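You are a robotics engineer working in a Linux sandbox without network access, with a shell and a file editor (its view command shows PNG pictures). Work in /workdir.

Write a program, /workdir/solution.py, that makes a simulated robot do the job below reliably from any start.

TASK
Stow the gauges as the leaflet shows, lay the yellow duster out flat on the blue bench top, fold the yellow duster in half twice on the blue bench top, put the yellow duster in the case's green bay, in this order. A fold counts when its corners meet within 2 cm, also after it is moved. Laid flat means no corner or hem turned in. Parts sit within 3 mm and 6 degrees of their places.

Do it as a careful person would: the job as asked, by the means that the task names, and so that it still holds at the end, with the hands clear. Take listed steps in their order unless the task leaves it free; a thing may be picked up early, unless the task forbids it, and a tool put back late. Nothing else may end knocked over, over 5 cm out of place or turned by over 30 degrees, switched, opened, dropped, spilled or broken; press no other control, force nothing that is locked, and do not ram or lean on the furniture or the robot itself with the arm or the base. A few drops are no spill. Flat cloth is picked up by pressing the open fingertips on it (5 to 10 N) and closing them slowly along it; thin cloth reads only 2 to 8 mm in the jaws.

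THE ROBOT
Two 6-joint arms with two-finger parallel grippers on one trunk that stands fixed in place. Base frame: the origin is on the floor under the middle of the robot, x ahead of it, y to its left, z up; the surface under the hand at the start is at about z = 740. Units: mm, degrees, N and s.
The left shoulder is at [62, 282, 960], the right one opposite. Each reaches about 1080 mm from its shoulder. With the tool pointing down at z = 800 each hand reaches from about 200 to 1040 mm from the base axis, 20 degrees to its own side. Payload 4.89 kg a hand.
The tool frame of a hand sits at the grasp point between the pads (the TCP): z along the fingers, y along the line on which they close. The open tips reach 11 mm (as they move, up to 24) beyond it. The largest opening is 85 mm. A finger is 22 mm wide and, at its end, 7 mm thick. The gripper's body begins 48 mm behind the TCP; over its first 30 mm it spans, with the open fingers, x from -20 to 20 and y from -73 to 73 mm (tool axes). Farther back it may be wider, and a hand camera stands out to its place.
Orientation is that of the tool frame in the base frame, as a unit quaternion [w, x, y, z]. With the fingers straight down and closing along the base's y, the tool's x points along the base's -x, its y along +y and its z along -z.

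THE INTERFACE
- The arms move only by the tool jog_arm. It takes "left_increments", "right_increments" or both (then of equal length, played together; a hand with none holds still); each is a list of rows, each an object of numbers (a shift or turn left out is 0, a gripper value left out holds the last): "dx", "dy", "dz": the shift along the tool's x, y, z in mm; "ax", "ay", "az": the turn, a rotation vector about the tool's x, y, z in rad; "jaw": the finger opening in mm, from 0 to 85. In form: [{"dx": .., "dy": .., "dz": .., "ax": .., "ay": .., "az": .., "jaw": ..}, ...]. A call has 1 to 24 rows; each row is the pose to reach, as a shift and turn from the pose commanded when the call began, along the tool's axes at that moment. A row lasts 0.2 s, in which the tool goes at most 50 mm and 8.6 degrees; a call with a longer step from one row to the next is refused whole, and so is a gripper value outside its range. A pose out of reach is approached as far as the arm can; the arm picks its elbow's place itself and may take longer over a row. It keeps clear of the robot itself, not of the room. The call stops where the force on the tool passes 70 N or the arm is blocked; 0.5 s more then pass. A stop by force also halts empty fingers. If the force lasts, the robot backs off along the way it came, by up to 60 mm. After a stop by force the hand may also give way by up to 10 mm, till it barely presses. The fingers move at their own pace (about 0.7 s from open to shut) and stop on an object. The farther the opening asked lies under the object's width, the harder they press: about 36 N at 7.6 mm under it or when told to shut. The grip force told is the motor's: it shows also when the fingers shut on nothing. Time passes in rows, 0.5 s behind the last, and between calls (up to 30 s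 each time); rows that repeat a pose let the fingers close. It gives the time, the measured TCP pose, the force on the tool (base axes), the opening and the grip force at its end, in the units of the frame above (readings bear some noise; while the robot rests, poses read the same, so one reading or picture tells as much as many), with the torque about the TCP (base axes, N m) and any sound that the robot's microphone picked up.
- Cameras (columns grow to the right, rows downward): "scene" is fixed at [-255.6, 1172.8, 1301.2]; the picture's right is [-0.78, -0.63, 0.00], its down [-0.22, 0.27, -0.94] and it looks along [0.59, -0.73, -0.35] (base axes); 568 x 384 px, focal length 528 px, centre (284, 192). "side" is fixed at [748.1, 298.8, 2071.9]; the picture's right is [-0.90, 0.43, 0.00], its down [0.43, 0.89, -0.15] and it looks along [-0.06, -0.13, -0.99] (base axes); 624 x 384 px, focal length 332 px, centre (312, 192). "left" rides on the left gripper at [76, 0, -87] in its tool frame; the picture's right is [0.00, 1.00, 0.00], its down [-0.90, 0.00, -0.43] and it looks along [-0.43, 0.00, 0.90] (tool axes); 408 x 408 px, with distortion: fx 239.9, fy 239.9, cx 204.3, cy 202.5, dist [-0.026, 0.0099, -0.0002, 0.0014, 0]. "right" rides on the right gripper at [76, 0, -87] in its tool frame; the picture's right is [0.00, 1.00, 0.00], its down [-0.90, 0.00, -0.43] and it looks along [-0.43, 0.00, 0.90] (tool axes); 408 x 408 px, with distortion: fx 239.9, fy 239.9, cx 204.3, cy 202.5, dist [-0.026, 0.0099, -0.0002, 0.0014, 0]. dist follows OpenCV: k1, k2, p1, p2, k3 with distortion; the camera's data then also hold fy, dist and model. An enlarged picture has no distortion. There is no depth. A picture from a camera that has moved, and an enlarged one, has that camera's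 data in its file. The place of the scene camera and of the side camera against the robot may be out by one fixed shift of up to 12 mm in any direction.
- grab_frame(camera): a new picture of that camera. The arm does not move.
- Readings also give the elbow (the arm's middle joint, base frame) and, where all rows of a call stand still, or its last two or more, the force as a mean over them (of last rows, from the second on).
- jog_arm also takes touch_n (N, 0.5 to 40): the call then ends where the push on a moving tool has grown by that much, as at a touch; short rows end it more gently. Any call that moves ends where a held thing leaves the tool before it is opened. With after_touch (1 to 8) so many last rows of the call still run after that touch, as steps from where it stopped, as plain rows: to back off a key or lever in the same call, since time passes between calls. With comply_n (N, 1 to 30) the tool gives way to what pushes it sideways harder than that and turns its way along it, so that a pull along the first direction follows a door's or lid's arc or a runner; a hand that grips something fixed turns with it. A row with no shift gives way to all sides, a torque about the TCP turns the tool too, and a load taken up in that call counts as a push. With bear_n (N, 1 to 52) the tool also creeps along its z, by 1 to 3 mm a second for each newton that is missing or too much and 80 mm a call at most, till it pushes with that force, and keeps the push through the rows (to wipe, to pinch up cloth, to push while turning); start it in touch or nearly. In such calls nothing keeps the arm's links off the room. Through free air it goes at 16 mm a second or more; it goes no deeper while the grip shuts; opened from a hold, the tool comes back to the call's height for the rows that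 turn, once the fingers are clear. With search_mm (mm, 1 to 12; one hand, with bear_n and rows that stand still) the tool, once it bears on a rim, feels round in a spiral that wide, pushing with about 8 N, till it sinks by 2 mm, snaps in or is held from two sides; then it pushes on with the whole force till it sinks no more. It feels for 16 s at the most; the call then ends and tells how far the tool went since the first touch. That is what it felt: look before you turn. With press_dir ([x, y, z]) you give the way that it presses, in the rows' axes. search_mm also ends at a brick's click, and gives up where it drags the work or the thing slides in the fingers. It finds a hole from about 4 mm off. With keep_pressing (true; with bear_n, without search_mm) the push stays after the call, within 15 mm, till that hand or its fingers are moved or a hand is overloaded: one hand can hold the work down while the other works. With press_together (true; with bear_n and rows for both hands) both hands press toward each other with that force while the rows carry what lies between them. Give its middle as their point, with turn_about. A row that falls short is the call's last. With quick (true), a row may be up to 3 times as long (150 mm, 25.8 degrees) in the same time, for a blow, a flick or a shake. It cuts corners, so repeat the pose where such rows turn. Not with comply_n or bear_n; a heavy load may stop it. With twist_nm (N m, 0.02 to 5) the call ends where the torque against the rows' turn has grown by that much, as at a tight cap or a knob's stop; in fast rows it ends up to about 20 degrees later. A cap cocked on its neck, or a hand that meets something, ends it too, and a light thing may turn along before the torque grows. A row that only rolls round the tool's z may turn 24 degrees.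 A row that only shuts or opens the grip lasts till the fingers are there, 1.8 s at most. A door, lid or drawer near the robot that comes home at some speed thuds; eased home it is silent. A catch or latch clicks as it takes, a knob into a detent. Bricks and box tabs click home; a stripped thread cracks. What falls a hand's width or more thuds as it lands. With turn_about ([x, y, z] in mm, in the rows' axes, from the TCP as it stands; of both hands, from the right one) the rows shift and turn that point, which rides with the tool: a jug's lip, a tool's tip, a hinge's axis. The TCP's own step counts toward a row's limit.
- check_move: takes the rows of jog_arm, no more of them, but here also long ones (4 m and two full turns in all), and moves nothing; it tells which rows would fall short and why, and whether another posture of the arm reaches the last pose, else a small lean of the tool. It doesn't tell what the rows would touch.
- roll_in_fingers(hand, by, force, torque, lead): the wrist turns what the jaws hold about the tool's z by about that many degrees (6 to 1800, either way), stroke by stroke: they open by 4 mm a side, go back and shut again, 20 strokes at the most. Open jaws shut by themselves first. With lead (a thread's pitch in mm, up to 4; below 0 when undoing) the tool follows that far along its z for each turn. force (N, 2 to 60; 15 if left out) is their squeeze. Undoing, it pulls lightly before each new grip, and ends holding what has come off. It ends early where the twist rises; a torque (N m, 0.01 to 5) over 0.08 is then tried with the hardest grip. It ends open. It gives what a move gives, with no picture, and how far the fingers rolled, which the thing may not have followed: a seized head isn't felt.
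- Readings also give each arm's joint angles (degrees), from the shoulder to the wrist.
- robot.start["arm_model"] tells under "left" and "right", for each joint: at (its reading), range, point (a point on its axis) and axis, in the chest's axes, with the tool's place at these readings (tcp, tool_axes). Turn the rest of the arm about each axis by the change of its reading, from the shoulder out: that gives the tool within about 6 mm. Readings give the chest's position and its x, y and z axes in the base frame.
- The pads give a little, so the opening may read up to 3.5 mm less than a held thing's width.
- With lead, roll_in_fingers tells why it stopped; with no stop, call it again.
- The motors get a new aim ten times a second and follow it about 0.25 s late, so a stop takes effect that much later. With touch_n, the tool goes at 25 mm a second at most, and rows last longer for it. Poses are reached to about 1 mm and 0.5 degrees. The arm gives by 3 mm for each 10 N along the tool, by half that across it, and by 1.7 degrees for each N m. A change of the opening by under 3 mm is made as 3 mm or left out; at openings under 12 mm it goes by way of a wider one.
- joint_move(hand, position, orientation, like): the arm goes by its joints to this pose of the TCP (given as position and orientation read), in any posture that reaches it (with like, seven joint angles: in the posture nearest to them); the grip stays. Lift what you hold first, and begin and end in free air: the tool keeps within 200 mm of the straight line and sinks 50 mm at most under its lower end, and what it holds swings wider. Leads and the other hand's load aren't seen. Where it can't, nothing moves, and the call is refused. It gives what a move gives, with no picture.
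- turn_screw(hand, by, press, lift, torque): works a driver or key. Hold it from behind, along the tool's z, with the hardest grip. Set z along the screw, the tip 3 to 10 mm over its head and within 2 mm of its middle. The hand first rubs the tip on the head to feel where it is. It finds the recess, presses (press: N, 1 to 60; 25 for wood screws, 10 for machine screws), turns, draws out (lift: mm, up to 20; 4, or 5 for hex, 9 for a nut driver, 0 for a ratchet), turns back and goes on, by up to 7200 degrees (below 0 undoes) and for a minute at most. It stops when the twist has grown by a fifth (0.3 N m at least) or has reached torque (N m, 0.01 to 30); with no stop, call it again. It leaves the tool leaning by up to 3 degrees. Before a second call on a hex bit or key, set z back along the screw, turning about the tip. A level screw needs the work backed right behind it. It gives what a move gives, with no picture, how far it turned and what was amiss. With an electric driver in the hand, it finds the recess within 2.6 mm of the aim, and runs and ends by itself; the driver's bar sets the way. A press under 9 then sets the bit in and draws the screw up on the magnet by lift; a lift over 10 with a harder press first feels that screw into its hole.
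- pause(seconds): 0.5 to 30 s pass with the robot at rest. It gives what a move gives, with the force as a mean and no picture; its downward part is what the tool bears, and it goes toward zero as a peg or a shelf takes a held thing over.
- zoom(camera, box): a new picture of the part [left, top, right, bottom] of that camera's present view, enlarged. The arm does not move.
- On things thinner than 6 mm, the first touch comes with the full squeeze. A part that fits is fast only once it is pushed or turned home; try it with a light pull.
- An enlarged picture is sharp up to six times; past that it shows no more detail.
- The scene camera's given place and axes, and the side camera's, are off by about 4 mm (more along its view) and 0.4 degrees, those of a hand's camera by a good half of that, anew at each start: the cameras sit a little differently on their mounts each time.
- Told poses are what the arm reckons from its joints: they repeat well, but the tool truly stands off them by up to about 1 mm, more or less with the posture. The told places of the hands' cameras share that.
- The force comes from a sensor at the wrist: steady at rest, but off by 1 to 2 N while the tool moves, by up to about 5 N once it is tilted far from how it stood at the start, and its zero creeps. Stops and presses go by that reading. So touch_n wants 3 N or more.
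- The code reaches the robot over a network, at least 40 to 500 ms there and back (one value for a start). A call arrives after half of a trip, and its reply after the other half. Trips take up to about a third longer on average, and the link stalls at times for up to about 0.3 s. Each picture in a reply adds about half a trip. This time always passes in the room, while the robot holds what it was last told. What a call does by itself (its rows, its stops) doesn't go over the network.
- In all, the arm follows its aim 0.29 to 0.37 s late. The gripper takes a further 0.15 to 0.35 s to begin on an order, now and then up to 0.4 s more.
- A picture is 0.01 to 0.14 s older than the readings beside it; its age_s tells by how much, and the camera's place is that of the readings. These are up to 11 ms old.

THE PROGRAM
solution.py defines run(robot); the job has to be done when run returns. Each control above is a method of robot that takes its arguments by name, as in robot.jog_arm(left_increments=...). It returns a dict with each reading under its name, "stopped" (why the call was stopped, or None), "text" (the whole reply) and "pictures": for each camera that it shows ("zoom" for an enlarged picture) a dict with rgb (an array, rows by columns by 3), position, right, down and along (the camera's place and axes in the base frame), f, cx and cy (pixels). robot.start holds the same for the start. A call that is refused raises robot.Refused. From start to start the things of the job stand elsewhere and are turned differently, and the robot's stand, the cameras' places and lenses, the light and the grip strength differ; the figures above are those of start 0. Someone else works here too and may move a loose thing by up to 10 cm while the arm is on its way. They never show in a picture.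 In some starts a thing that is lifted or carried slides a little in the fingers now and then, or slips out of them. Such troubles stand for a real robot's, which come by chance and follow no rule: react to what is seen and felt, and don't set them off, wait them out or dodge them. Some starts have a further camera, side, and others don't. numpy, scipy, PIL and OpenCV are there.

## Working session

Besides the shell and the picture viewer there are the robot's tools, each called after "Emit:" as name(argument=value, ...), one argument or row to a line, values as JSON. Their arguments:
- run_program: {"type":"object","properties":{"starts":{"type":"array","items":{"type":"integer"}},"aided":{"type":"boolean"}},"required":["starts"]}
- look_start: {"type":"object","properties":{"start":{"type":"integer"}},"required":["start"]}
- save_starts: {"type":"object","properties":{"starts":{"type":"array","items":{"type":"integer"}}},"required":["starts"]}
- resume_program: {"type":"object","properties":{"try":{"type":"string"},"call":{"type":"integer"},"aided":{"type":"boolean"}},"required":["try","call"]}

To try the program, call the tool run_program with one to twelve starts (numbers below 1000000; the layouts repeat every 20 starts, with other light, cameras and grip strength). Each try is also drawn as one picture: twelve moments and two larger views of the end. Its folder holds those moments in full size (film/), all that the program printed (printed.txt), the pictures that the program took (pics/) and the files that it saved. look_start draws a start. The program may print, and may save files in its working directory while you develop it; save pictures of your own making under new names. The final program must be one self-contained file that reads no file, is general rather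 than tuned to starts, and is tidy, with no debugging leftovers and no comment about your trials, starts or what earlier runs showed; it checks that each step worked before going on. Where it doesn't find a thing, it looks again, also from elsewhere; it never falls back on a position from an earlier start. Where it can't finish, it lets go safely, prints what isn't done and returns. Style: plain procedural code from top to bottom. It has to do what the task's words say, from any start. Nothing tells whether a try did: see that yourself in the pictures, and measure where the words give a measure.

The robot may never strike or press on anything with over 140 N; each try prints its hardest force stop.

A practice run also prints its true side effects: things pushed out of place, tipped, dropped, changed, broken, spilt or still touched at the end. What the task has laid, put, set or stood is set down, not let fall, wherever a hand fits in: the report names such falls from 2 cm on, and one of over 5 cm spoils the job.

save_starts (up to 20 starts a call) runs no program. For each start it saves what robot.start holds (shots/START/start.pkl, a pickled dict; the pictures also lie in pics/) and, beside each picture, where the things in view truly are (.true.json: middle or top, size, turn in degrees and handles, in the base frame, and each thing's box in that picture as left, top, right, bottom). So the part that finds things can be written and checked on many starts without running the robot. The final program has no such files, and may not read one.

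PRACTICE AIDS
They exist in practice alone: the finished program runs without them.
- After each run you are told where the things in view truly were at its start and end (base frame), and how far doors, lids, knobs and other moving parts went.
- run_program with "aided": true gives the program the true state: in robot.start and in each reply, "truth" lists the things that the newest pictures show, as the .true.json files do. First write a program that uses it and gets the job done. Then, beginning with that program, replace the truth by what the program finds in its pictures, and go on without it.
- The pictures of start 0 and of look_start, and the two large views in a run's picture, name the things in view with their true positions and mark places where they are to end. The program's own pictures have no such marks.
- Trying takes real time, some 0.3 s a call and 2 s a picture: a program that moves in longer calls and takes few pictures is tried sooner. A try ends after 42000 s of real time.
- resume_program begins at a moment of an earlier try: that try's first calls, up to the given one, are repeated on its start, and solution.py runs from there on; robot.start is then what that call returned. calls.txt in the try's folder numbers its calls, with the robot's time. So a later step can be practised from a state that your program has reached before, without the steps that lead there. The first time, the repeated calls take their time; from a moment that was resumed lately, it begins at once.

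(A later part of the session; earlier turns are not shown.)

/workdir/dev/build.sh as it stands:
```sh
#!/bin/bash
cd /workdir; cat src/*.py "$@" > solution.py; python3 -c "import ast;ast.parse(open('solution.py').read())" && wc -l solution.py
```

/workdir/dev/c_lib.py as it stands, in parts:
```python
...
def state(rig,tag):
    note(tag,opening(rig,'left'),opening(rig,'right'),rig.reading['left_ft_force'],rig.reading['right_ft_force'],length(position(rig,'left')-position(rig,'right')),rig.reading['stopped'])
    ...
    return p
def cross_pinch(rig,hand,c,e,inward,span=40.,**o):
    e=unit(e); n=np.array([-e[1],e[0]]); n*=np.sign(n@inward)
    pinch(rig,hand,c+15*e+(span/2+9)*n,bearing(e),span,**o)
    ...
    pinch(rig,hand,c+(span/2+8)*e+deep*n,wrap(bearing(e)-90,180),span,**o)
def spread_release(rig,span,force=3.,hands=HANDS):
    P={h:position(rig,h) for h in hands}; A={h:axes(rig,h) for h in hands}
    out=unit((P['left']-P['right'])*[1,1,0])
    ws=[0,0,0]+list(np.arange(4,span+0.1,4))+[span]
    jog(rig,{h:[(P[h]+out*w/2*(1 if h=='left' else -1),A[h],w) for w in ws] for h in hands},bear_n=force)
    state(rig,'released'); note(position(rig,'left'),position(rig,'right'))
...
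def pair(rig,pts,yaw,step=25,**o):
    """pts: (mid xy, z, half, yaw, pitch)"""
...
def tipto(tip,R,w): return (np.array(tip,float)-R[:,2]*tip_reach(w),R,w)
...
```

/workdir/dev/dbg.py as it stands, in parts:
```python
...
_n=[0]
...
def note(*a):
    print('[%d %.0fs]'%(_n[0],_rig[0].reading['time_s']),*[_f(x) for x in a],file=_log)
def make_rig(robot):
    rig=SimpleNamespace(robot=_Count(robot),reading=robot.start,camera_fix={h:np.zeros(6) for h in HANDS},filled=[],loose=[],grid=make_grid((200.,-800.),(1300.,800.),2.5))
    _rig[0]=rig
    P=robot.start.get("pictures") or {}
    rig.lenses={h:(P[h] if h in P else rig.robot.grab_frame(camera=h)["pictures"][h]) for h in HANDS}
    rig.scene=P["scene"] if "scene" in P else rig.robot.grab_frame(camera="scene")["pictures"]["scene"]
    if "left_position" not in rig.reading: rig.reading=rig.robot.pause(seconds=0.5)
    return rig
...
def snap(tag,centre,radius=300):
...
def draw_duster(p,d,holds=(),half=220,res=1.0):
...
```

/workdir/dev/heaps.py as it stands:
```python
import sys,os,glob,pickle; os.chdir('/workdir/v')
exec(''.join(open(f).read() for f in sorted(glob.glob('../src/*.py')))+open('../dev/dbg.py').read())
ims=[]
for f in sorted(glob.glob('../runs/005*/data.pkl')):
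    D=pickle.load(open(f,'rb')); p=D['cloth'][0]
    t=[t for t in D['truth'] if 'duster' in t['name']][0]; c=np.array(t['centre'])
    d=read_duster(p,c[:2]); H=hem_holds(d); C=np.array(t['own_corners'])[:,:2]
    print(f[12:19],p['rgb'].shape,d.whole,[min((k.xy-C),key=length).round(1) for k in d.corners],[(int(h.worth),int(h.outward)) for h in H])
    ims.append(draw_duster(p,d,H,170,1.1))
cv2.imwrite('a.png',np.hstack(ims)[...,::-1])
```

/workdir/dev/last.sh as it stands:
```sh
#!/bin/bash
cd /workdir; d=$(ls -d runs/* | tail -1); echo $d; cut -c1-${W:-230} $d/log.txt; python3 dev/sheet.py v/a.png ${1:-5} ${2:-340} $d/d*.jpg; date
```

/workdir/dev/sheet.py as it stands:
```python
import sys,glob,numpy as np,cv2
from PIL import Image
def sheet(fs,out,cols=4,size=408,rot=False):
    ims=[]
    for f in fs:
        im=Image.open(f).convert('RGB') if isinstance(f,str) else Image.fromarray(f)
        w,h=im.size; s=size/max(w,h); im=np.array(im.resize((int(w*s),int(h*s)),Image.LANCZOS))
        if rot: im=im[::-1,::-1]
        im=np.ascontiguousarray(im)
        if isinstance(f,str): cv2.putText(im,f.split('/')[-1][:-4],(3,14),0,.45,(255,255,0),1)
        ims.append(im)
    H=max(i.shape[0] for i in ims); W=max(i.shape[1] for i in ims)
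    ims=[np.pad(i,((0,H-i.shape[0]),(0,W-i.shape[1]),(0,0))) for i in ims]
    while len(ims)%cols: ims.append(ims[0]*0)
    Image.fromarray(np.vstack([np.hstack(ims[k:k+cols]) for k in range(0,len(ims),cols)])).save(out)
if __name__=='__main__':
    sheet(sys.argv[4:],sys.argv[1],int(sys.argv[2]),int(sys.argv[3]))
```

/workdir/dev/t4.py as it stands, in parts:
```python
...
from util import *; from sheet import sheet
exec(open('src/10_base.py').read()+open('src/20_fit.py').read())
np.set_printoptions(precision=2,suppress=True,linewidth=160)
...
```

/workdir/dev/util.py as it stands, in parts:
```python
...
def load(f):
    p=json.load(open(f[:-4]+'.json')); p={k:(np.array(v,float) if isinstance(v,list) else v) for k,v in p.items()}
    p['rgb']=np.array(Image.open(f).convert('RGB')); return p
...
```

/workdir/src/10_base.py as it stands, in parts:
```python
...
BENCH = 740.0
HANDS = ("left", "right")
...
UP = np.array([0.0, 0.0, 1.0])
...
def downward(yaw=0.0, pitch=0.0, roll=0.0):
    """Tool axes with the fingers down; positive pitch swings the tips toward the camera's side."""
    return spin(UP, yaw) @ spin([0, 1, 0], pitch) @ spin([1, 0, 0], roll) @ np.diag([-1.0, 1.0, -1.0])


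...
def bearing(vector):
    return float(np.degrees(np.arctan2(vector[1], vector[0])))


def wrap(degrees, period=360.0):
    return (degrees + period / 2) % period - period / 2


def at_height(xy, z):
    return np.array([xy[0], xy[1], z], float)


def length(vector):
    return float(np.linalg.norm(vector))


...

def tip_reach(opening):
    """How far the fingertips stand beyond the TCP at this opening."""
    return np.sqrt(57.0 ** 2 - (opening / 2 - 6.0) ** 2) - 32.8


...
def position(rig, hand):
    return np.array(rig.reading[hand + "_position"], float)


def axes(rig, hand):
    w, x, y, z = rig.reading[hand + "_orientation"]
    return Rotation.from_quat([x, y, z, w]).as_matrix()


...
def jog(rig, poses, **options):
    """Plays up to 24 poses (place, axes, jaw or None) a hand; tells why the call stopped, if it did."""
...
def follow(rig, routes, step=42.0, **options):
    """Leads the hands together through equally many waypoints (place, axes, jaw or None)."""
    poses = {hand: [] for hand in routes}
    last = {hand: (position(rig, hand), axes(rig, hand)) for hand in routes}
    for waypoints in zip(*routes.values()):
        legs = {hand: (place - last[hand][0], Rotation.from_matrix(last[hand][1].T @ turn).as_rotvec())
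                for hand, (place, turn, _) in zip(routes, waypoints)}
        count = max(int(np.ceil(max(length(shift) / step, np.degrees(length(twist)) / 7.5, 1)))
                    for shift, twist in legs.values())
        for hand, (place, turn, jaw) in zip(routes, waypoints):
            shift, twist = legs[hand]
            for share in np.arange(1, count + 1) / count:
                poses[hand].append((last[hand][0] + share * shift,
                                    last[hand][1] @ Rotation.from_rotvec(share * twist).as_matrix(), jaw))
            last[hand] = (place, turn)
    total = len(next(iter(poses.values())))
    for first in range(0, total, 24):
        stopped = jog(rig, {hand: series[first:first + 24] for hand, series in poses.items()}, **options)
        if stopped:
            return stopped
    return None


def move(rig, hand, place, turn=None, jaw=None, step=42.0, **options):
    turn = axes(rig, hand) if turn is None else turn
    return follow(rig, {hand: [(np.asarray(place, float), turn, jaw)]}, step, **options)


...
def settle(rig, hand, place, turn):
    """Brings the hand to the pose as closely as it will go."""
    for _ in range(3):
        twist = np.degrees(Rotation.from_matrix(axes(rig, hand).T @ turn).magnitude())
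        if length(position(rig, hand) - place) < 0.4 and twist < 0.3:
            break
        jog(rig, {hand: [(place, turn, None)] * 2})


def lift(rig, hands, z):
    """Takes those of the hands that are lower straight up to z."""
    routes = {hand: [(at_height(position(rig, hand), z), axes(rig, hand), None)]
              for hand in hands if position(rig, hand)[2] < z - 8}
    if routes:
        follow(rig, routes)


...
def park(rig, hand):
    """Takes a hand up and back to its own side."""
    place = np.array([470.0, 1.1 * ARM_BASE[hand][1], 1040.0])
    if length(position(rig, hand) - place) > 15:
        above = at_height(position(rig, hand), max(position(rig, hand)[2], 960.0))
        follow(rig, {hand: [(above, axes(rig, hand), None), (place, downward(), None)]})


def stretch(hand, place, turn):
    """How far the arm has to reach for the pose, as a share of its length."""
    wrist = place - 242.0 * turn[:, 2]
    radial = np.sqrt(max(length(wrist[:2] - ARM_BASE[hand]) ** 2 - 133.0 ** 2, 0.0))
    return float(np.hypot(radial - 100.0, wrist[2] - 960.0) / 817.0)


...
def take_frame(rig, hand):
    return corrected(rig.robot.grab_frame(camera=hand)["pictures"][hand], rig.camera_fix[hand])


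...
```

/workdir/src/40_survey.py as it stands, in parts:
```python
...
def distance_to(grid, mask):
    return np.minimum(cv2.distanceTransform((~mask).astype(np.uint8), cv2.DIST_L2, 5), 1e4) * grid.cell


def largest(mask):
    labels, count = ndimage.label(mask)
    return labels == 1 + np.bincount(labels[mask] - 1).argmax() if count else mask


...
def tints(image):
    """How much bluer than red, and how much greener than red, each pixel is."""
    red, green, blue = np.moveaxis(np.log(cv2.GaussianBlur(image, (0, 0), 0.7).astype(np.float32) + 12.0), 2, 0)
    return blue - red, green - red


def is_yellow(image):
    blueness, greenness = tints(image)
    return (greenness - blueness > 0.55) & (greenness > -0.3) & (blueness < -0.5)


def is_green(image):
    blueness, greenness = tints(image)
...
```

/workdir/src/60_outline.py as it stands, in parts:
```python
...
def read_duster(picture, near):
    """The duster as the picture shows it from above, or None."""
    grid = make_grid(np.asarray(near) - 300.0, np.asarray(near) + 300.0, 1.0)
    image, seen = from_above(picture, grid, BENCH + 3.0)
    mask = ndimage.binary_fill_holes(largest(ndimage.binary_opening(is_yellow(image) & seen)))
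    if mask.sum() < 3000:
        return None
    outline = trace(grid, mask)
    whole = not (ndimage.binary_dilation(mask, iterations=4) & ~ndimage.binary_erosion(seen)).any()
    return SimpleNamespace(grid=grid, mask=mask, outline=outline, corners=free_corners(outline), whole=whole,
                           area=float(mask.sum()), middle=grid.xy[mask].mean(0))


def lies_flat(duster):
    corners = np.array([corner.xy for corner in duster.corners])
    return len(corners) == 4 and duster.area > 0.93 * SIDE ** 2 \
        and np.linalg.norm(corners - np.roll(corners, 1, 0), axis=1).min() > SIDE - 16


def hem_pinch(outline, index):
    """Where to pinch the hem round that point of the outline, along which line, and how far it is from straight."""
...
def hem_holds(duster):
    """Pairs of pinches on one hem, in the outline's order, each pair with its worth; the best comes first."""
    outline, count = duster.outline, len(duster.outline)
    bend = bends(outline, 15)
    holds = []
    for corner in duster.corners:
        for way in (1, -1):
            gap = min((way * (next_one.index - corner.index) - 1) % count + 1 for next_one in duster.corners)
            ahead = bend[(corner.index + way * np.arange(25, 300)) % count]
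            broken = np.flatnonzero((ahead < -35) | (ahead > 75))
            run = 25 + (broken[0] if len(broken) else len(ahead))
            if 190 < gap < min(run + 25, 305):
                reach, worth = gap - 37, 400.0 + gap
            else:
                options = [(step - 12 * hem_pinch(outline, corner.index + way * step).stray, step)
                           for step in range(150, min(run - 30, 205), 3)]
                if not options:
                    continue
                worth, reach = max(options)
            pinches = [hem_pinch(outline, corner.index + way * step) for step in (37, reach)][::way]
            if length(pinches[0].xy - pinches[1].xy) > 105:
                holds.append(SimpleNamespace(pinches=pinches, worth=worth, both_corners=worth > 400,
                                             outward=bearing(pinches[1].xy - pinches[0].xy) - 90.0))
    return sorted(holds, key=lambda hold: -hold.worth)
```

```bash
cd /workdir && python3 - <<'E'
import pickle,glob,numpy as np
for f in sorted(glob.glob('runs/005*/data.pkl'))[:2]:
    D=pickle.load(open(f,'rb'))
    print([t for t in D['truth'] if 'duster' in t['name']][0]); print(len(D['cloth']), D['cloth'][0]['position'])
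    print([t for t in D['truth'] if 'leaflet' in t['name'] or 'bench' in t['name']])
E
cat runs/030_start42/solution.py | sed -n '/^def run/,$p'; cat runs/017_start42/solution.py | sed -n '/^def run/,$p'; grep TRUTH runs/017_start42/log.txt runs/030_start42/log.txt| cut -c1-400
```

```text
{'name': 'yellow duster', 'centre': [698.0, 438.0, 754.0], 'corners': [[801.0, 394.0, 763.0], [771.0, 524.0, 755.0], [611.0, 515.0, 741.0], [651.0, 297.0, 741.0]], 'top_z': 785.0, 'own_corners': [[749.0, 485.0, 742.0], [801.0, 394.0, 763.0], [651.0, 297.0, 741.0], [611.0, 515.0, 741.0]], 'lies_open': 0.42}
1 [ 622.4  439.4 1106.6]
[{'name': 'blue bench top', 'top': [800.0, 90.0, 740.0], 'size': [1180.0, 680.0], 'yaw': -90.0}, {'name': 'leaflet', 'centre': [1024.0, -12.0, 873.0], 'size': [420.0, 193.0, 265.0], 'yaw': -92.0, 'tilt': 0, 'foot_top_z': [740.0, 1005.0]}]
{'name': 'yellow duster', 'centre': [581.0, 346.0, 760.0], 'corners': [[654.0, 400.0, 753.0], [582.0, 436.0, 756.0], [491.0, 270.0, 755.0], [590.0, 206.0, 741.0]], 'top_z': 813.0, 'own_corners': [[599.0, 399.0, 742.0], [627.0, 310.0, 749.0], [590.0, 206.0, 741.0], [548.0, 396.0, 741.0]], 'lies_open': 0.32}
1 [ 505.3  346.6 1108.5]
[{'name': 'blue bench top', 'top': [750.0, -10.0, 740.0], 'size': [1180.0, 680.0], 'yaw': -90.0}, {'name': 'leaflet', 'centre': [971.0, -160.0, 873.0], 'size': [420.0, 193.0, 265.0], 'yaw': -92.0, 'tilt': 0, 'foot_top_z': [740.0, 1005.0]}]
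def run(robot):
    rig=make_rig(robot)
    X=431.; front=310; span=52.
    Y={'left':234.,'right':138.}; R={'left':downward(-90,-8),'right':downward(90,-8)}
    def T(x,z,ang=0,w=0,wide=0): return {h:tipto((x,Y[h]+(wide if h=='left' else -wide),z),spin([0,1,0],ang)@R[h],w) for h in HANDS}
    def go(pts,step=20,**o):
        r=follow(rig,{h:[p[h] for p in pts] for h in HANDS},step,**o); note('go',*[position(rig,h)-pts[-1][h][0] for h in HANDS],r)
    go([T(X,900,0,span,100),T(X,830,0,span),T(X,762,0,span)],35)
    go([T(X,748,0,span)],5)
    jog(rig,{h:[T(X,748,0,span)[h]]*6 for h in HANDS},bear_n=14.); state(rig,'pressed')
    Q={h:position(rig,h) for h in HANDS}
    jog(rig,{h:[(Q[h],R[h],w) for w in [span]+list(np.arange(span-4,-0.1,-4))+[0,0]] for h in HANDS},bear_n=14.); state(rig,'shut')
    go([T(X,765)],10); state(rig,'up')
    go([T(X,925)],15); snap('hang',(X,186,850),130)
    go([T(front-55,925,10),T(front-55,845,20)]); snap('edge',(front,186,780),130)
    go([T(front,840,35),T(front+80,830,45)],15); snap('a',(front+30,186,780),130)
    go([T(front+160,795,45),T(front+220,756,45)],15); snap('b',(front+160,186,760),130)
    jog(rig,{h:[T(front+220+w/4,756+w/4,45,w)[h] for w in (8,12,16,20,20,20)] for h in HANDS})
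    go([T(front+270,775,45,20),T(front+280,830,45,20),T(front+230,950,0,85,80)],20)
    snap('free',(front+160,186,760),130)
    top(rig,(front+160,186),130)
def run(robot):
    rig=make_rig(robot)
    SP=52.
    t=snap('start',(500,150,760))
    C=np.array(t['own_corners'])[:,:2]
    mid=np.array(t['centre'])[:2]
    pinch2(rig,C[0],C[1],mid-C[1],span=SP,deep=10.,edge=12.)
    l,r=position(rig,'left'),position(rig,'right')
    D=downward(0,-35)
    both(rig,[(at_height(l,850),at_height(r,850),axes(rig,'left'),axes(rig,'right')),((430,222,1060),(430,58,1060),D,D)],30)
    state(rig,'hang')
    both(rig,[((430,255,1060),(430,25,1060))],1.5,touch_n=3.)
    state(rig,'stretch')
    snap('hang2',(420,140,930),180)
    yl,yr=position(rig,'left')[1]-2,position(rig,'right')[1]+2
    for path,tag,R in ((((430,1040),(490,1000),(570,910)),'half',D),(((650,830),(700,790),(740,770)),'laid',downward())):
        both(rig,[((x,yl,z),(x,yr,z),R,R) for x,z in path])
        state(rig,tag)
        snap(tag,(570,140,800),180)
    spread_release(rig,SP,4.)
    lift(rig,HANDS,900)
    snap('free',(600,140,760),180)
runs/017_start42/log.txt:[4 486s] TRUTH start {'centre': [477.0, 154.0, 743.0], 'top_z': 761.0, 'own_corners': [[581.0, 321.0, 747.0], [640.0, 43.0, 741.0], [387.0, -7.0, 741.0], [411.0, 251.0, 741.0]], 'lies_open': 0.88}
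runs/017_start42/log.txt:[16 510s] TRUTH hang2 {'centre': [413.0, 136.0, 925.0], 'top_z': 1060.0, 'own_corners': [[461.0, 243.0, 1034.0], [460.0, 41.0, 1032.0], [400.0, -7.0, 797.0], [424.0, 259.0, 795.0]], 'lies_open': 0.2}
runs/017_start42/log.txt:[18 514s] TRUTH half {'centre': [523.0, 139.0, 797.0], 'top_z': 909.0, 'own_corners': [[602.0, 242.0, 885.0], [602.0, 42.0, 882.0], [442.0, -6.0, 741.0], [484.0, 221.0, 741.0]], 'lies_open': 0.53}
runs/017_start42/log.txt:[20 517s] TRUTH laid {'centre': [609.0, 140.0, 743.0], 'top_z': 763.0, 'own_corners': [[751.0, 249.0, 744.0], [748.0, 32.0, 741.0], [472.0, -3.0, 741.0], [533.0, 226.0, 741.0]], 'lies_open': 0.9}
runs/017_start42/log.txt:[23 524s] TRUTH free {'centre': [609.0, 140.0, 741.0], 'top_z': 753.0, 'own_corners': [[750.0, 285.0, 744.0], [750.0, -1.0, 741.0], [472.0, -3.0, 741.0], [534.0, 227.0, 741.0]], 'lies_open': 0.99}
runs/030_start42/log.txt:[11 599s] TRUTH hang {'centre': [435.0, 185.0, 870.0], 'top_z': 949.0, 'own_corners': [[408.0, 239.0, 805.0], [458.0, 235.0, 807.0], [437.0, 243.0, 796.0], [407.0, 244.0, 800.0]], 'lies_open': 0.11}
runs/030_start42/log.txt:[13 603s] TRUTH edge {'centre': [254.0, 185.0, 790.0], 'top_z': 868.0, 'own_corners': [[218.0, 240.0, 731.0], [268.0, 237.0, 722.0], [260.0, 247.0, 716.0], [225.0, 242.0, 721.0]], 'lies_open': 0.11}
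runs/030_start42/log.txt:[15 607s] TRUTH a {'centre': [362.0, 187.0, 783.0], 'top_z': 845.0, 'own_corners': [[334.0, 255.0, 748.0], [326.0, 245.0, 741.0], [318.0, 255.0, 742.0], [318.0, 254.0, 746.0]], 'lies_open': 0.18}
runs/030_start42/log.txt:[17 610s] TRUTH b {'centre': [476.0, 184.0, 747.0], 'top_z': 772.0, 'own_corners': [[417.0, 253.0, 747.0], [414.0, 238.0, 741.0], [406.0, 247.0, 742.0], [405.0, 247.0, 748.0]], 'lies_open': 0.25}
runs/030_start42/log.txt:[20 617s] TRUTH free {'centre': [479.0, 183.0, 746.0], 'top_z': 770.0, 'own_corners': [[418.0, 253.0, 748.0], [416.0, 238.0, 741.0], [408.0, 247.0, 742.0], [407.0, 247.0, 747.0]], 'lies_open': 0.25}
```

```bash
cd /workdir && python3 - <<'E'
import re
s=open('src/10_base.py').read()
old=s[s.index("    total = len(next(iter(poses.values())))"):s.index("def move(")]
new='''    for first in range(0, len(next(iter(poses.values()))), 24):
        part = {hand: series[first:first + 24] for hand, series in poses.items()}
        if jog(rig, part, **options):
            return rig.reading["stopped"]
        if any(length(position(rig, hand) - series[-1][0]) > 14 or angle_between(axes(rig, hand), series[-1][1]) > 6
               for hand, series in part.items()):
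            return "fell short"
    return None


'''
s=s.replace(old,new)
s=s.replace('''def tip_reach(opening):''','''def angle_between(turn, other_turn):
    return float(np.degrees(Rotation.from_matrix(turn.T @ other_turn).magnitude()))


def tip_reach(opening):''')
s=s.replace('''        twist = np.degrees(Rotation.from_matrix(axes(rig, hand).T @ turn).magnitude())
        if length(position(rig, hand) - place) < 0.4 and twist < 0.3:''','''        if length(position(rig, hand) - place) < 0.4 and angle_between(axes(rig, hand), turn) < 0.3:''')
open('src/10_base.py','w').write(s)
s=open('src/60_outline.py').read()
s=s.replace('''    mask = ndimage.binary_fill_holes(largest(ndimage.binary_opening(is_yellow(image) & seen)))
''','''    blueness, greenness = tints(image)
    core = largest(ndimage.binary_opening(is_yellow(image) & seen, iterations=2))
    pale = seen & (blueness < -0.2) & (greenness - blueness > 0.2) & (greenness > -0.3) & (distance_to(grid, core) < 25)
    mask = ndimage.binary_fill_holes(largest(ndimage.binary_opening(pale)))
''')
s=s.replace("broken = np.flatnonzero((ahead < -35) | (ahead > 75))","broken = np.flatnonzero((ahead < -35) | (ahead > 95))")
open('src/60_outline.py','w').write(s)
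s=open('dev/c_lib.py').read()
s=s[:s.index("def cross_pinch")]+s[s.index("def spread_release"):]
open('dev/c_lib.py','w').write(s)
E
sed -i 's/np.hstack(ims)/np.vstack([np.hstack(ims[:3]),np.hstack(ims[3:])])/; s/H,170,1.1/H,170,0.85/' dev/heaps.py; python3 dev/heaps.py
```

```text
start20 (408, 408, 3) True [array([-1.2,  0.9]), array([-0.9, -0.2])] [(651, -170), (651, -170)]
start21 (408, 408, 3) True [array([-2.1,  3. ])] [(166, -149)]
start22 (408, 408, 3) True [array([0.9, 2.4]), array([8.3, 2.1]), array([2. , 2.4])] [(684, -149), (684, -149)]
start27 (408, 408, 3) True [array([16.4, -5.1])] []
start29 (408, 408, 3) True [array([1. , 1.2]), array([ 1.5, -0. ])] [(655, -139), (655, -139), (111, -24)]
start36 (408, 408, 3) True [array([-1.9,  0.1]), array([-4.1, -0. ])] [(679, -163), (679, -163)]
```

View /workdir/v/a.png

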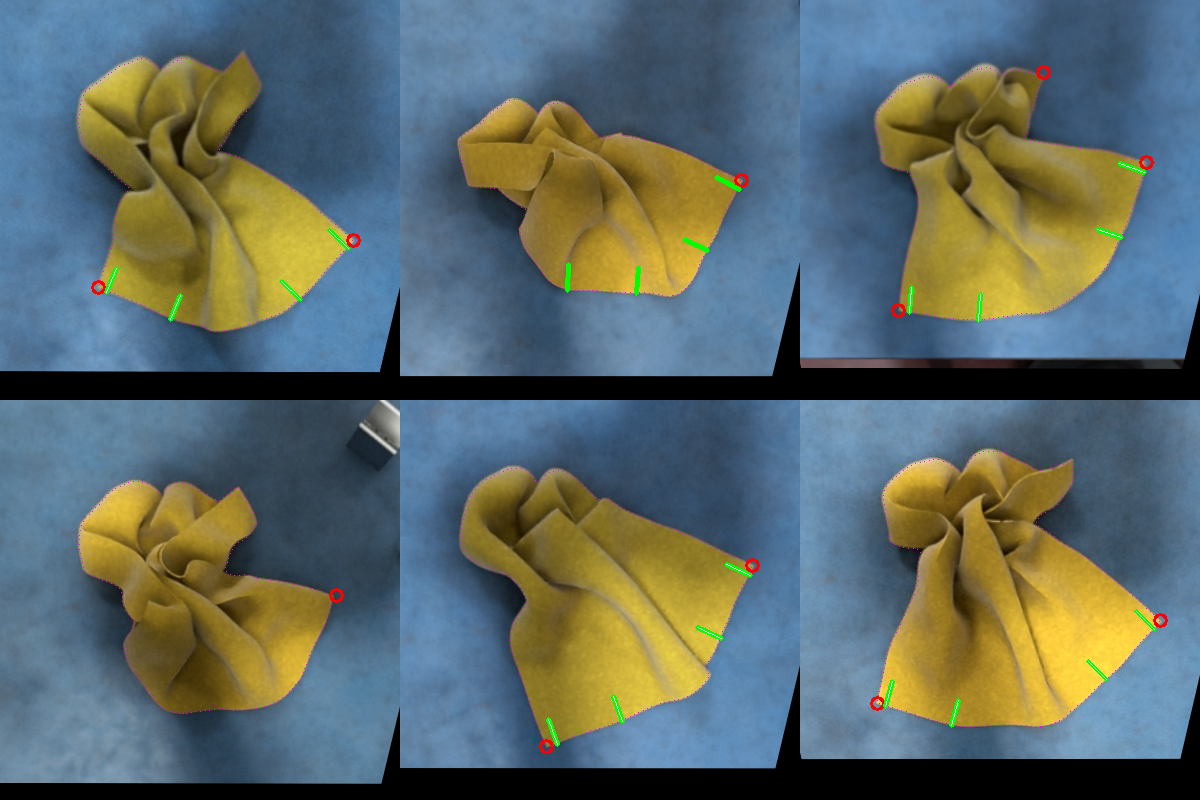

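```bash
cd /workdir && python3 - <<'E'
s=open('src/60_outline.py').read()
old=s[s.index("                options = [(step - 12"):s.index("                if not options:")]
new='''                first = hem_pinch(outline, corner.index + way * 37)
                seconds = {step: hem_pinch(outline, corner.index + way * step) for step in range(150, min(run - 30, 215), 3)}
                options = [(step - 12 * second.stray, step) for step, second in seconds.items()
                           if length(second.xy - first.xy) > 105]
'''
s=s.replace(old,new)
open('src/60_outline.py','w').write(s)
E
cat >> dev/c_lib.py <<'E'
def view(rig,xy,tag='top',half=230):
    lift(rig,HANDS,900); park(rig,'right')
    R=downward(0,0)
    place=at_height(np.array(xy)+[25,0],1060.)
    while stretch('left',place,R)>0.96: place[0]-=10
    move(rig,'left',place,R,85)
    p=take_frame(rig,'left'); d=read_duster(p,xy); H=hem_holds(d)
    cv2.imwrite('d%03d_%s.jpg'%(_n[0],tag),draw_duster(p,d,H,half,1.0)[...,::-1])
    note('view',d.middle,d.area,d.whole,[c.xy.round() for c in d.corners],[(int(h.worth),int(h.outward)) for h in H],lies_flat(d))
    return d,H
def slide(rig,hand,xy,to,angle,yaw=None,span=85.,force=4.,top=60.):
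    yaw=-angle/2 if yaw is None else yaw
    R=downward(yaw)
    follow(rig,{hand:[tipto(at_height(xy,BENCH+top+40),R,span),tipto(at_height(xy,BENCH+top),R,span)]})
    move(rig,hand,tipto(at_height(xy,BENCH-4),R,span)[0],R,step=5,touch_n=force)
    p=position(rig,hand); note('touch',p[2]-tip_reach(span)-BENCH,rig.reading[hand+'_ft_force'])
    n=int(max(length(np.array(to)-xy)/18,abs(angle)/7.5,1))+1
    rows=[(at_height(xy+(np.array(to)-xy)*s,p[2]),downward(yaw+angle*s),None) for s in np.minimum(np.arange(1,n+2)/n,1)]
    for k in range(0,len(rows),24):
        z=position(rig,hand)[2]
        jog(rig,{hand:[(at_height(a,z),b,c) for a,b,c in rows[k:k+24]]},bear_n=force)
        note('slid',position(rig,hand),rig.reading[hand+'_ft_force'],rig.reading['stopped'])
    lift(rig,[hand],840)
E
cat > dev/c1.py <<'E'
def run(robot):
    rig=make_rig(robot)
    t=snap('start',(520,300,760),200)
    d,H=view(rig,np.array(t['centre'][:2]))
    h=H[0]; m=(h.pinches[0].xy+h.pinches[1].xy)/2
    xy=(d.middle*2+m)/3
    slide(rig,'left',xy,np.array([520.,150.]),wrap(-h.outward))
    d,H=view(rig,np.array([500.,150.]))
    snap('turned',(520,150,760),200)
E
dev/build.sh dev/dbg.py dev/c_lib.py dev/c1.py
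```

```text
1271 solution.py
```

Emit:
resume_program(
  try="008_start42",
  call=207,
  aided=true,
)

```text
start 42: the program ran to its end; ended at 438 s after 14 calls; force stops 0; side effects: none; picture: runs/040_start42/film.png
truly, at the start (base frame, mm): small setting ring middle [357.0, -471.0, 748.0], turned 126.0 degrees; small master plug middle [652.0, -37.0, 762.0], turned -32.0 degrees; middle setting ring middle [677.0, -417.0, 748.0], turned -143.0 degrees; middle master plug middle [782.0, 44.0, 762.0], turned 101.0 degrees; large setting ring middle [460.0, -417.0, 748.0], turned -4.0 degrees; large master plug middle [658.0, 90.0, 762.0], turned -133.0 degrees; small vee block middle [746.0, -66.0, 755.0], turned -91.0 degrees; small vee block middle [555.0, -51.0, 755.0], turned 112.0 degrees; cylinder square middle [484.0, -98.0, 763.0], turned 71.0 degrees; yellow duster middle [455.0, 289.0, 756.0], its own corners [[487.0, 356.0, 741.0], [539.0, 242.0, 749.0], [470.0, 154.0, 741.0], [343.0, 365.0, 741.0]], 42% lying open; blue bench top top [650.0, -60.0, 740.0], turned -90.0 degrees; case's green bay top [443.0, -270.0, 750.0], turned -90.0 degrees; wooden case middle [515.0, -270.0, 757.0], turned -90.0 degrees
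truly, at the end (base frame, mm): small setting ring middle [564.0, -202.0, 770.0], turned 125.0 degrees; small master plug middle [659.0, -205.0, 772.0], turned -31.0 degrees; middle setting ring middle [563.0, -262.0, 770.0], turned -145.0 degrees; middle master plug middle [659.0, -266.0, 772.0], turned 102.0 degrees; large setting ring middle [563.0, -328.0, 770.0], turned -5.0 degrees; large master plug middle [659.0, -329.0, 772.0], turned -134.0 degrees; small vee block middle [613.0, -232.0, 765.0], turned 90.0 degrees; small vee block middle [613.0, -300.0, 765.0], turned -91.0 degrees; cylinder square middle [612.0, -345.0, 773.0], turned 69.0 degrees; yellow duster middle [478.0, 159.0, 750.0], its own corners [[393.0, 182.0, 741.0], [457.0, 259.0, 772.0], [541.0, 275.0, 741.0], [555.0, 19.0, 741.0]], 52% lying open; blue bench top top [650.0, -60.0, 740.0], turned -90.0 degrees; case's green bay top [440.0, -266.0, 750.0], turned -90.0 degrees; wooden case middle [511.0, -266.0, 757.0], turned -90.0 degrees
```

```bash
cd /workdir && dev/last.sh 4 340
```

```text
runs/040_start42
[4 413s] TRUTH start {'centre': [455.0, 289.0, 756.0], 'top_z': 790.0, 'own_corners': [[487.0, 356.0, 741.0], [539.0, 242.0, 749.0], [470.0, 154.0, 741.0], [343.0, 365.0, 741.0]], 'lies_open': 0.42}
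[6 418s] view [440.43 279.32] 33446.0 True [array([473., 154.]), array([346., 366.])] [(686, -149), (686, -149)] False
[8 425s] touch 3.52 [-0.9, 0.5, 1.9]
[9 430s] slid [519.3 150.3 753.5] [-0.6, 0.7, 4.0] None
[13 436s] view [493.84 155.46] 41819.0 True [array([558.,  19.]), array([544., 276.]), array([349., 200.])] [(691, -127), (691, -127), (687, 0), (687, 0)] False
[14 436s] TRUTH turned {'centre': [478.0, 159.0, 750.0], 'top_z': 778.0, 'own_corners': [[393.0, 182.0, 741.0], [457.0, 259.0, 772.0], [541.0, 275.0, 741.0], [555.0, 19.0, 741.0]], 'lies_open': 0.52}
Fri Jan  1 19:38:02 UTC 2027
```

View /workdir/v/a.png

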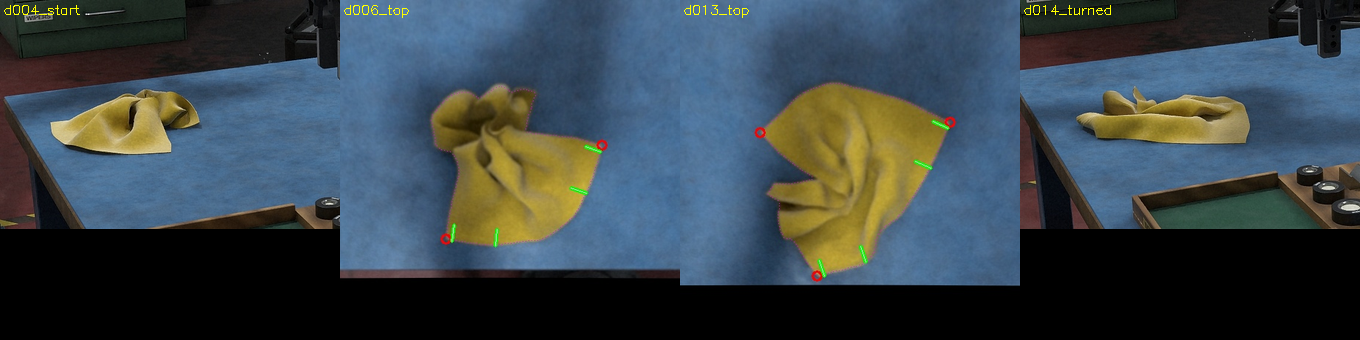

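```bash
cd /workdir
cat >> dev/c_lib.py <<'E'
def hem_lay(rig,h,F,Y,span=52.,pitch=-20.,pics=True):
    K={'right':h.pinches[0],'left':h.pinches[1]}
    out={'right':-K['right'].along,'left':K['left'].along}
    R={s:downward(bearing(K[s].along)-90) for s in HANDS}
    def P(s,z): return tipto(at_height(K[s].xy,BENCH+z),R[s],span)
    note(follow(rig,{s:[P(s,90),P(s,14)] for s in HANDS},35))
    follow(rig,{s:[P(s,4)] for s in HANDS},5)
    jog(rig,{s:[P(s,3)]*3 for s in HANDS},bear_n=7.)
    Q={s:position(rig,s) for s in HANDS}; note('pressed',*[Q[s][2]-tip_reach(span)-BENCH for s in HANDS])
    jog(rig,{s:[(Q[s]-np.r_[out[s],0]*(span-w)/2,R[s],w) for w in [span]+list(np.arange(span-4,-0.1,-4))+[0,0]] for s in HANDS},bear_n=7.)
    follow(rig,{s:[(position(rig,s)+25*UP,R[s],None)] for s in HANDS},10); state(rig,'up')
    half=length(position(rig,'left')-position(rig,'right'))/2; mid=(position(rig,'left')+position(rig,'right'))[:2]/2
    pair(rig,[(mid,850,half,0,0),((F+110,Y),1050,half,0,pitch)],0,35)
    pair(rig,[((F+110,Y),1050,115,0,pitch)],0,1.5,touch_n=3.); state(rig,'taut')
    half=length(position(rig,'left')-position(rig,'right'))/2-2
    if pics: snap('hang',(F+100,Y,920),180)
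    pair(rig,[((F-35,Y),1040,half,0,0),((F-35,Y),850,half,0,0)],0,35)
    if pics: snap('edge',(F,Y,760),180)
    pair(rig,[((F+30,Y),805,half,0,0),((F+150,Y),790,half,0,0)],0,25)
    if pics: snap('half',(F+80,Y,760),180)
    pair(rig,[((F+280,Y),785,half,0,0),((F+310,Y),770,half,0,0)],0,25)
    spread_release(rig,span,4.)
    lift(rig,HANDS,900)
    snap('laid',(F+170,Y,760),180)
E
cat > dev/c1.py <<'E'
def run(robot):
    rig=make_rig(robot)
    d,H=view(rig,np.array([500.,150.]))
    h=min(H,key=lambda h:abs(h.outward))
    for jaw in (52,0):
        follow(rig,{'left':[(np.array([550,200,950.]),downward(),jaw)],'right':[(np.array([550,0,950.]),downward(),jaw)]})
        follow(rig,{'left':[(np.array([550,140,950.]),downward(),jaw)],'right':[(np.array([550,60,950.]),downward(),jaw)]},5)
        state(rig,'near')
    follow(rig,{'left':[(np.array([550,240,950.]),downward(),jaw)],'right':[(np.array([550,40,950.]),downward(),jaw)]})
    hem_lay(rig,h,310,40)
    d,H=view(rig,np.array([480.,40.]))
E
dev/build.sh dev/dbg.py dev/c_lib.py dev/c1.py; tail -4 runs/040_start42/calls.txt | cut -c1-150
```

```text
1297 solution.py
218 433.4 s jog_arm
219 436.5 s jog_arm
220 436.8 s grab_frame
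221 437.4 s zoom
```

Emit:
resume_program(
  try="040_start42",
  call=219,
  aided=true,
)

```text
start 42: the program ran to its end; ended at 500 s after 29 calls; force stops 0; side effects: none; picture: runs/041_start42/film.png
truly, at the start (base frame, mm): small setting ring middle [357.0, -471.0, 748.0], turned 126.0 degrees; small master plug middle [652.0, -37.0, 762.0], turned -32.0 degrees; middle setting ring middle [677.0, -417.0, 748.0], turned -143.0 degrees; middle master plug middle [782.0, 44.0, 762.0], turned 101.0 degrees; large setting ring middle [460.0, -417.0, 748.0], turned -4.0 degrees; large master plug middle [658.0, 90.0, 762.0], turned -133.0 degrees; small vee block middle [746.0, -66.0, 755.0], turned -91.0 degrees; small vee block middle [555.0, -51.0, 755.0], turned 112.0 degrees; cylinder square middle [484.0, -98.0, 763.0], turned 71.0 degrees; yellow duster middle [455.0, 289.0, 756.0], its own corners [[487.0, 356.0, 741.0], [539.0, 242.0, 749.0], [470.0, 154.0, 741.0], [343.0, 365.0, 741.0]], 42% lying open; blue bench top top [650.0, -60.0, 740.0], turned -90.0 degrees; case's green bay top [443.0, -270.0, 750.0], turned -90.0 degrees; wooden case middle [515.0, -270.0, 757.0], turned -90.0 degrees
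truly, at the end (base frame, mm): small setting ring middle [564.0, -202.0, 770.0], turned 125.0 degrees; small master plug middle [659.0, -205.0, 772.0], turned -31.0 degrees; middle setting ring middle [563.0, -262.0, 770.0], turned -145.0 degrees; middle master plug middle [659.0, -266.0, 772.0], turned 102.0 degrees; large setting ring middle [563.0, -328.0, 770.0], turned -5.0 degrees; large master plug middle [659.0, -329.0, 772.0], turned -134.0 degrees; small vee block middle [613.0, -232.0, 765.0], turned 90.0 degrees; small vee block middle [613.0, -300.0, 765.0], turned -91.0 degrees; cylinder square middle [612.0, -345.0, 773.0], turned 69.0 degrees; yellow duster middle [488.0, 40.0, 742.0], its own corners [[351.0, -35.0, 741.0], [345.0, 175.0, 741.0], [630.0, 181.0, 741.0], [623.0, -105.0, 741.0]], 91% lying open; blue bench top top [650.0, -60.0, 740.0], turned -90.0 degrees; case's green bay top [440.0, -266.0, 750.0], turned -90.0 degrees; wooden case middle [511.0, -266.0, 757.0], turned -90.0 degrees
```

```bash
cd /workdir && dev/last.sh 3 400
```

```text
runs/041_start42
[5 439s] view [493.62 155.41] 41844.0 False [array([558.,  19.]), array([544., 276.])] [(688, 0), (688, 0), (143, -123)] False
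[7 448s] near 52.0 51.2 [0.5, 62.4, -0.7] [0.7, -63.3, 0.9] 112.31 None
[9 453s] near 0.0 0.0 [2.8, 51.8, -1.4] [-2.0, -53.1, 1.5] 110.91 None
[11 457s] None
[13 460s] pressed 1.32 1.42
[15 467s] up 2.9 2.4 [-0.3, 0.0, -0.1] [1.2, 0.0, -0.5] 141.11 None
[16 472s] pair [0.6  0.05 0.8 ] [ 1.6  -0.45  0.9 ] None
[17 476s] pair [  0.1 -23.1   0.3] [ 0.2 23.7  0.3] stopped in row 17 (right hand): the force on the tool changed by as much as
[17 476s] taut 2.9 2.4 [0.0, -1.6, -0.8] [1.4, 2.3, 1.1] 183.2 stopped in row 17 (right hand): the force on the tool changed by as much as
[18 476s] TRUTH hang {'centre': [393.0, 41.0, 915.0], 'top_z': 1045.0, 'own_corners': [[398.0, -70.0, 776.0], [371.0, 177.0, 787.0], [443.0, 142.0, 1016.0], [441.0, -55.0, 1013.0]], 'lies_open': 0.21}
[19 480s] pair [-0.6  0.9 -0.2] [ 0.1 -0.7  0.4] None
[20 480s] TRUTH edge {'centre': [239.0, 38.0, 723.0], 'top_z': 842.0, 'own_corners': [[267.0, -69.0, 588.0], [226.0, 165.0, 594.0], [284.0, 140.0, 809.0], [281.0, -55.0, 808.0]], 'lies_open': 0.2}
[21 483s] pair [ 0.8 -1.3  0.4] [-0.4  0.  -0.5] None
[22 483s] TRUTH half {'centre': [349.0, 42.0, 724.0], 'top_z': 783.0, 'own_corners': [[314.0, -35.0, 632.0], [292.0, 178.0, 634.0], [470.0, 134.0, 748.0], [466.0, -53.0, 747.0]], 'lies_open': 0.51}
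[23 486s] pair [-0.4 -0.7  1.6] [0.3 0.2 0.4] None
[24 491s] released 52.5 52.0 [0.1, -1.5, 1.8] [1.1, 2.7, 3.3] 230.6 None
[24 491s] [619.9 154.7 762.4] [619.8 -75.9 761.8]
[26 493s] TRUTH laid {'centre': [488.0, 40.0, 742.0], 'top_z': 762.0, 'own_corners': [[351.0, -35.0, 741.0], [345.0, 175.0, 741.0], [630.0, 181.0, 741.0], [623.0, -105.0, 741.0]], 'lies_open': 0.91}
[29 499s] view [493.61  49.02] 73659.0 True [array([349., -70.]), array([ 626., -108.]), array([633., 182.]), array([348., 174.])] [(686, 0), (686, 0), (685, -268), (685, -268), (677, -96), (677, -96), (645, -179), (645, -179)] Fa
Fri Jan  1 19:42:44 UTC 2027
```

View /workdir/v/a.png

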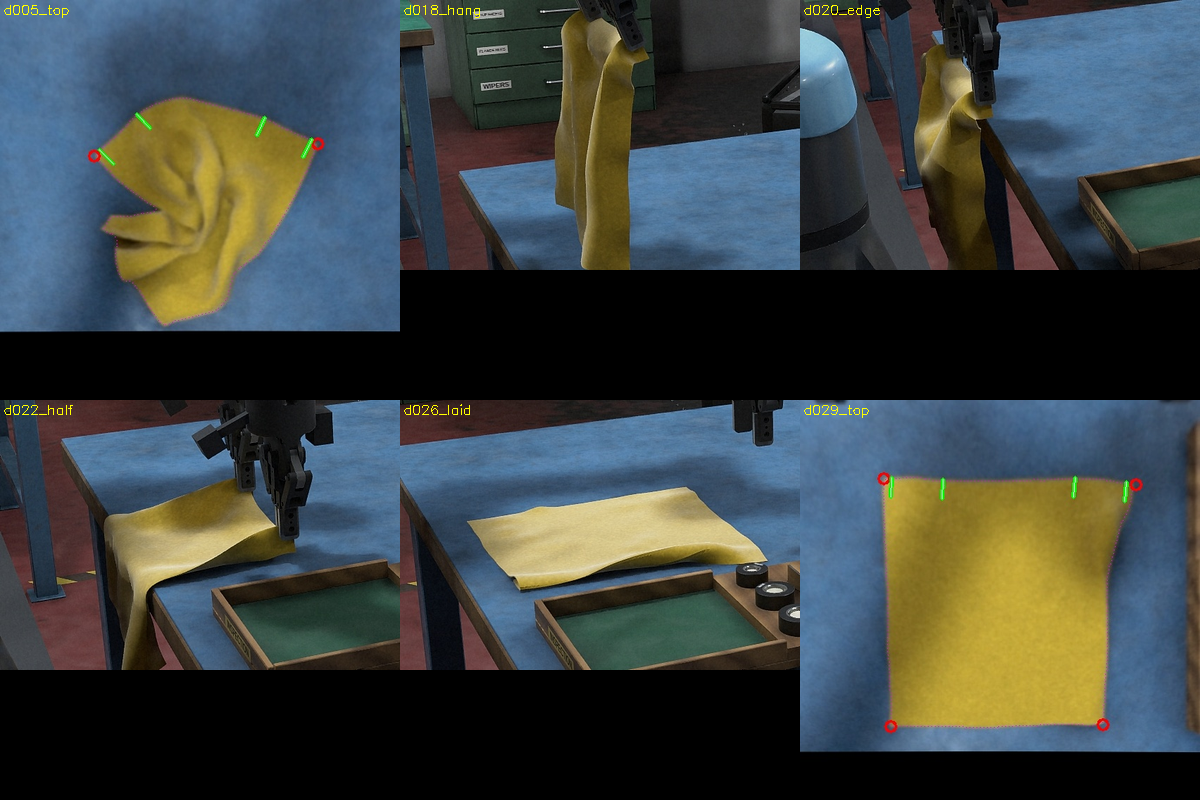

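```bash
cd /workdir
cat >> dev/c_lib.py <<'E'
def glide(rig,hand,xy,legs,yaw,span=85.,force=4.,top=40.,snaps=()):
    R=downward(yaw); xy=np.array(xy,float)
    follow(rig,{hand:[tipto(at_height(xy,BENCH+top+60),R,span),tipto(at_height(xy,BENCH+top),R,span)]})
    move(rig,hand,tipto(at_height(xy,BENCH-4),R,span)[0],R,step=5,touch_n=4.)
    for i,(to,angle) in enumerate(legs):
        to=np.array(to,float); z=position(rig,hand)[2]
        n=min(int(max(length(to-xy)/18,abs(angle)/7.5,1))+1,23)
        jog(rig,{hand:[(at_height(xy+(to-xy)*s,z),downward(yaw+angle*s),None) for s in np.minimum(np.arange(1,n+2)/n,1)]},bear_n=force)
        note('slid',position(rig,hand),rig.reading[hand+'_ft_force'],rig.reading['stopped'])
        xy,yaw=to,yaw+angle
        if i in snaps: snap('leg',at_height(xy,740),180)
    lift(rig,[hand],840)
E
cat > dev/c1.py <<'E'
def run(robot):
    rig=make_rig(robot)
    glide(rig,'left',(490,50),[((500,80),-90),((340,80),0),((490,80),0)],90,snaps=(0,1,2))
    d,H=view(rig,np.array([490.,80.]))
E
dev/build.sh dev/dbg.py dev/c_lib.py dev/c1.py; tail -1 runs/041_start42/calls.txt | cut -c1-150
```

```text
1302 solution.py
248 499.5 s grab_frame
```

Emit:
resume_program(
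  try="041_start42",
  call=247,
  aided=true,
)

```text
start 42: the program ran to its end; ended at 525 s after 15 calls; force stops 0; side effects: none; picture: runs/042_start42/film.png
truly, at the start (base frame, mm): small setting ring middle [357.0, -471.0, 748.0], turned 126.0 degrees; small master plug middle [652.0, -37.0, 762.0], turned -32.0 degrees; middle setting ring middle [677.0, -417.0, 748.0], turned -143.0 degrees; middle master plug middle [782.0, 44.0, 762.0], turned 101.0 degrees; large setting ring middle [460.0, -417.0, 748.0], turned -4.0 degrees; large master plug middle [658.0, 90.0, 762.0], turned -133.0 degrees; small vee block middle [746.0, -66.0, 755.0], turned -91.0 degrees; small vee block middle [555.0, -51.0, 755.0], turned 112.0 degrees; cylinder square middle [484.0, -98.0, 763.0], turned 71.0 degrees; yellow duster middle [455.0, 289.0, 756.0], its own corners [[487.0, 356.0, 741.0], [539.0, 242.0, 749.0], [470.0, 154.0, 741.0], [343.0, 365.0, 741.0]], 42% lying open; blue bench top top [650.0, -60.0, 740.0], turned -90.0 degrees; case's green bay top [443.0, -270.0, 750.0], turned -90.0 degrees; wooden case middle [515.0, -270.0, 757.0], turned -90.0 degrees
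truly, at the end (base frame, mm): small setting ring middle [564.0, -202.0, 770.0], turned 125.0 degrees; small master plug middle [659.0, -205.0, 772.0], turned -31.0 degrees; middle setting ring middle [563.0, -262.0, 770.0], turned -145.0 degrees; middle master plug middle [659.0, -266.0, 772.0], turned 102.0 degrees; large setting ring middle [563.0, -328.0, 770.0], turned -5.0 degrees; large master plug middle [659.0, -329.0, 772.0], turned -134.0 degrees; small vee block middle [613.0, -232.0, 765.0], turned 90.0 degrees; small vee block middle [613.0, -300.0, 765.0], turned -91.0 degrees; cylinder square middle [612.0, -345.0, 773.0], turned 69.0 degrees; yellow duster middle [473.0, 83.0, 741.0], its own corners [[326.0, 223.0, 741.0], [612.0, 227.0, 741.0], [616.0, -60.0, 741.0], [334.0, -61.0, 741.0]], 100% lying open; blue bench top top [650.0, -60.0, 740.0], turned -90.0 degrees; case's green bay top [440.0, -266.0, 750.0], turned -90.0 degrees; wooden case middle [511.0, -266.0, 757.0], turned -90.0 degrees
```

```bash
cd /workdir && dev/last.sh 4 340
```

```text
runs/042_start42
[6 512s] slid [500.1  79.5 752.1] [-0.3, -0.7, 4.8] None
[7 512s] TRUTH leg {'centre': [491.0, 81.0, 743.0], 'top_z': 763.0, 'own_corners': [[402.0, 210.0, 741.0], [612.0, 236.0, 741.0], [640.0, -47.0, 741.0], [363.0, -65.0, 741.0]], 'lies_open': 0.88}
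[8 515s] slid [340.2  79.9 752.5] [0.9, -0.1, 2.8] None
[9 515s] TRUTH leg {'centre': [350.0, 82.0, 717.0], 'top_z': 748.0, 'own_corners': [[297.0, 218.0, 623.0], [464.0, 228.0, 741.0], [474.0, -55.0, 741.0], [305.0, -62.0, 635.0]], 'lies_open': 0.64}
[10 519s] slid [489.9  79.9 752.3] [-1.0, -0.3, 4.0] None
[11 519s] TRUTH leg {'centre': [473.0, 83.0, 741.0], 'top_z': 746.0, 'own_corners': [[326.0, 223.0, 741.0], [612.0, 227.0, 741.0], [617.0, -60.0, 741.0], [335.0, -61.0, 741.0]], 'lies_open': 1.0}
[15 524s] view [475.73  83.47] 81323.0 False [array([336., -61.]), array([621., -60.]), array([613., 228.]), array([331., 223.])] [(687, 1), (687, 1), (683, -178), (683, -178), (682, -89), (682, -89), (682, -268), (682, -268)] Tru
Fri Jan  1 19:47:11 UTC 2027
```

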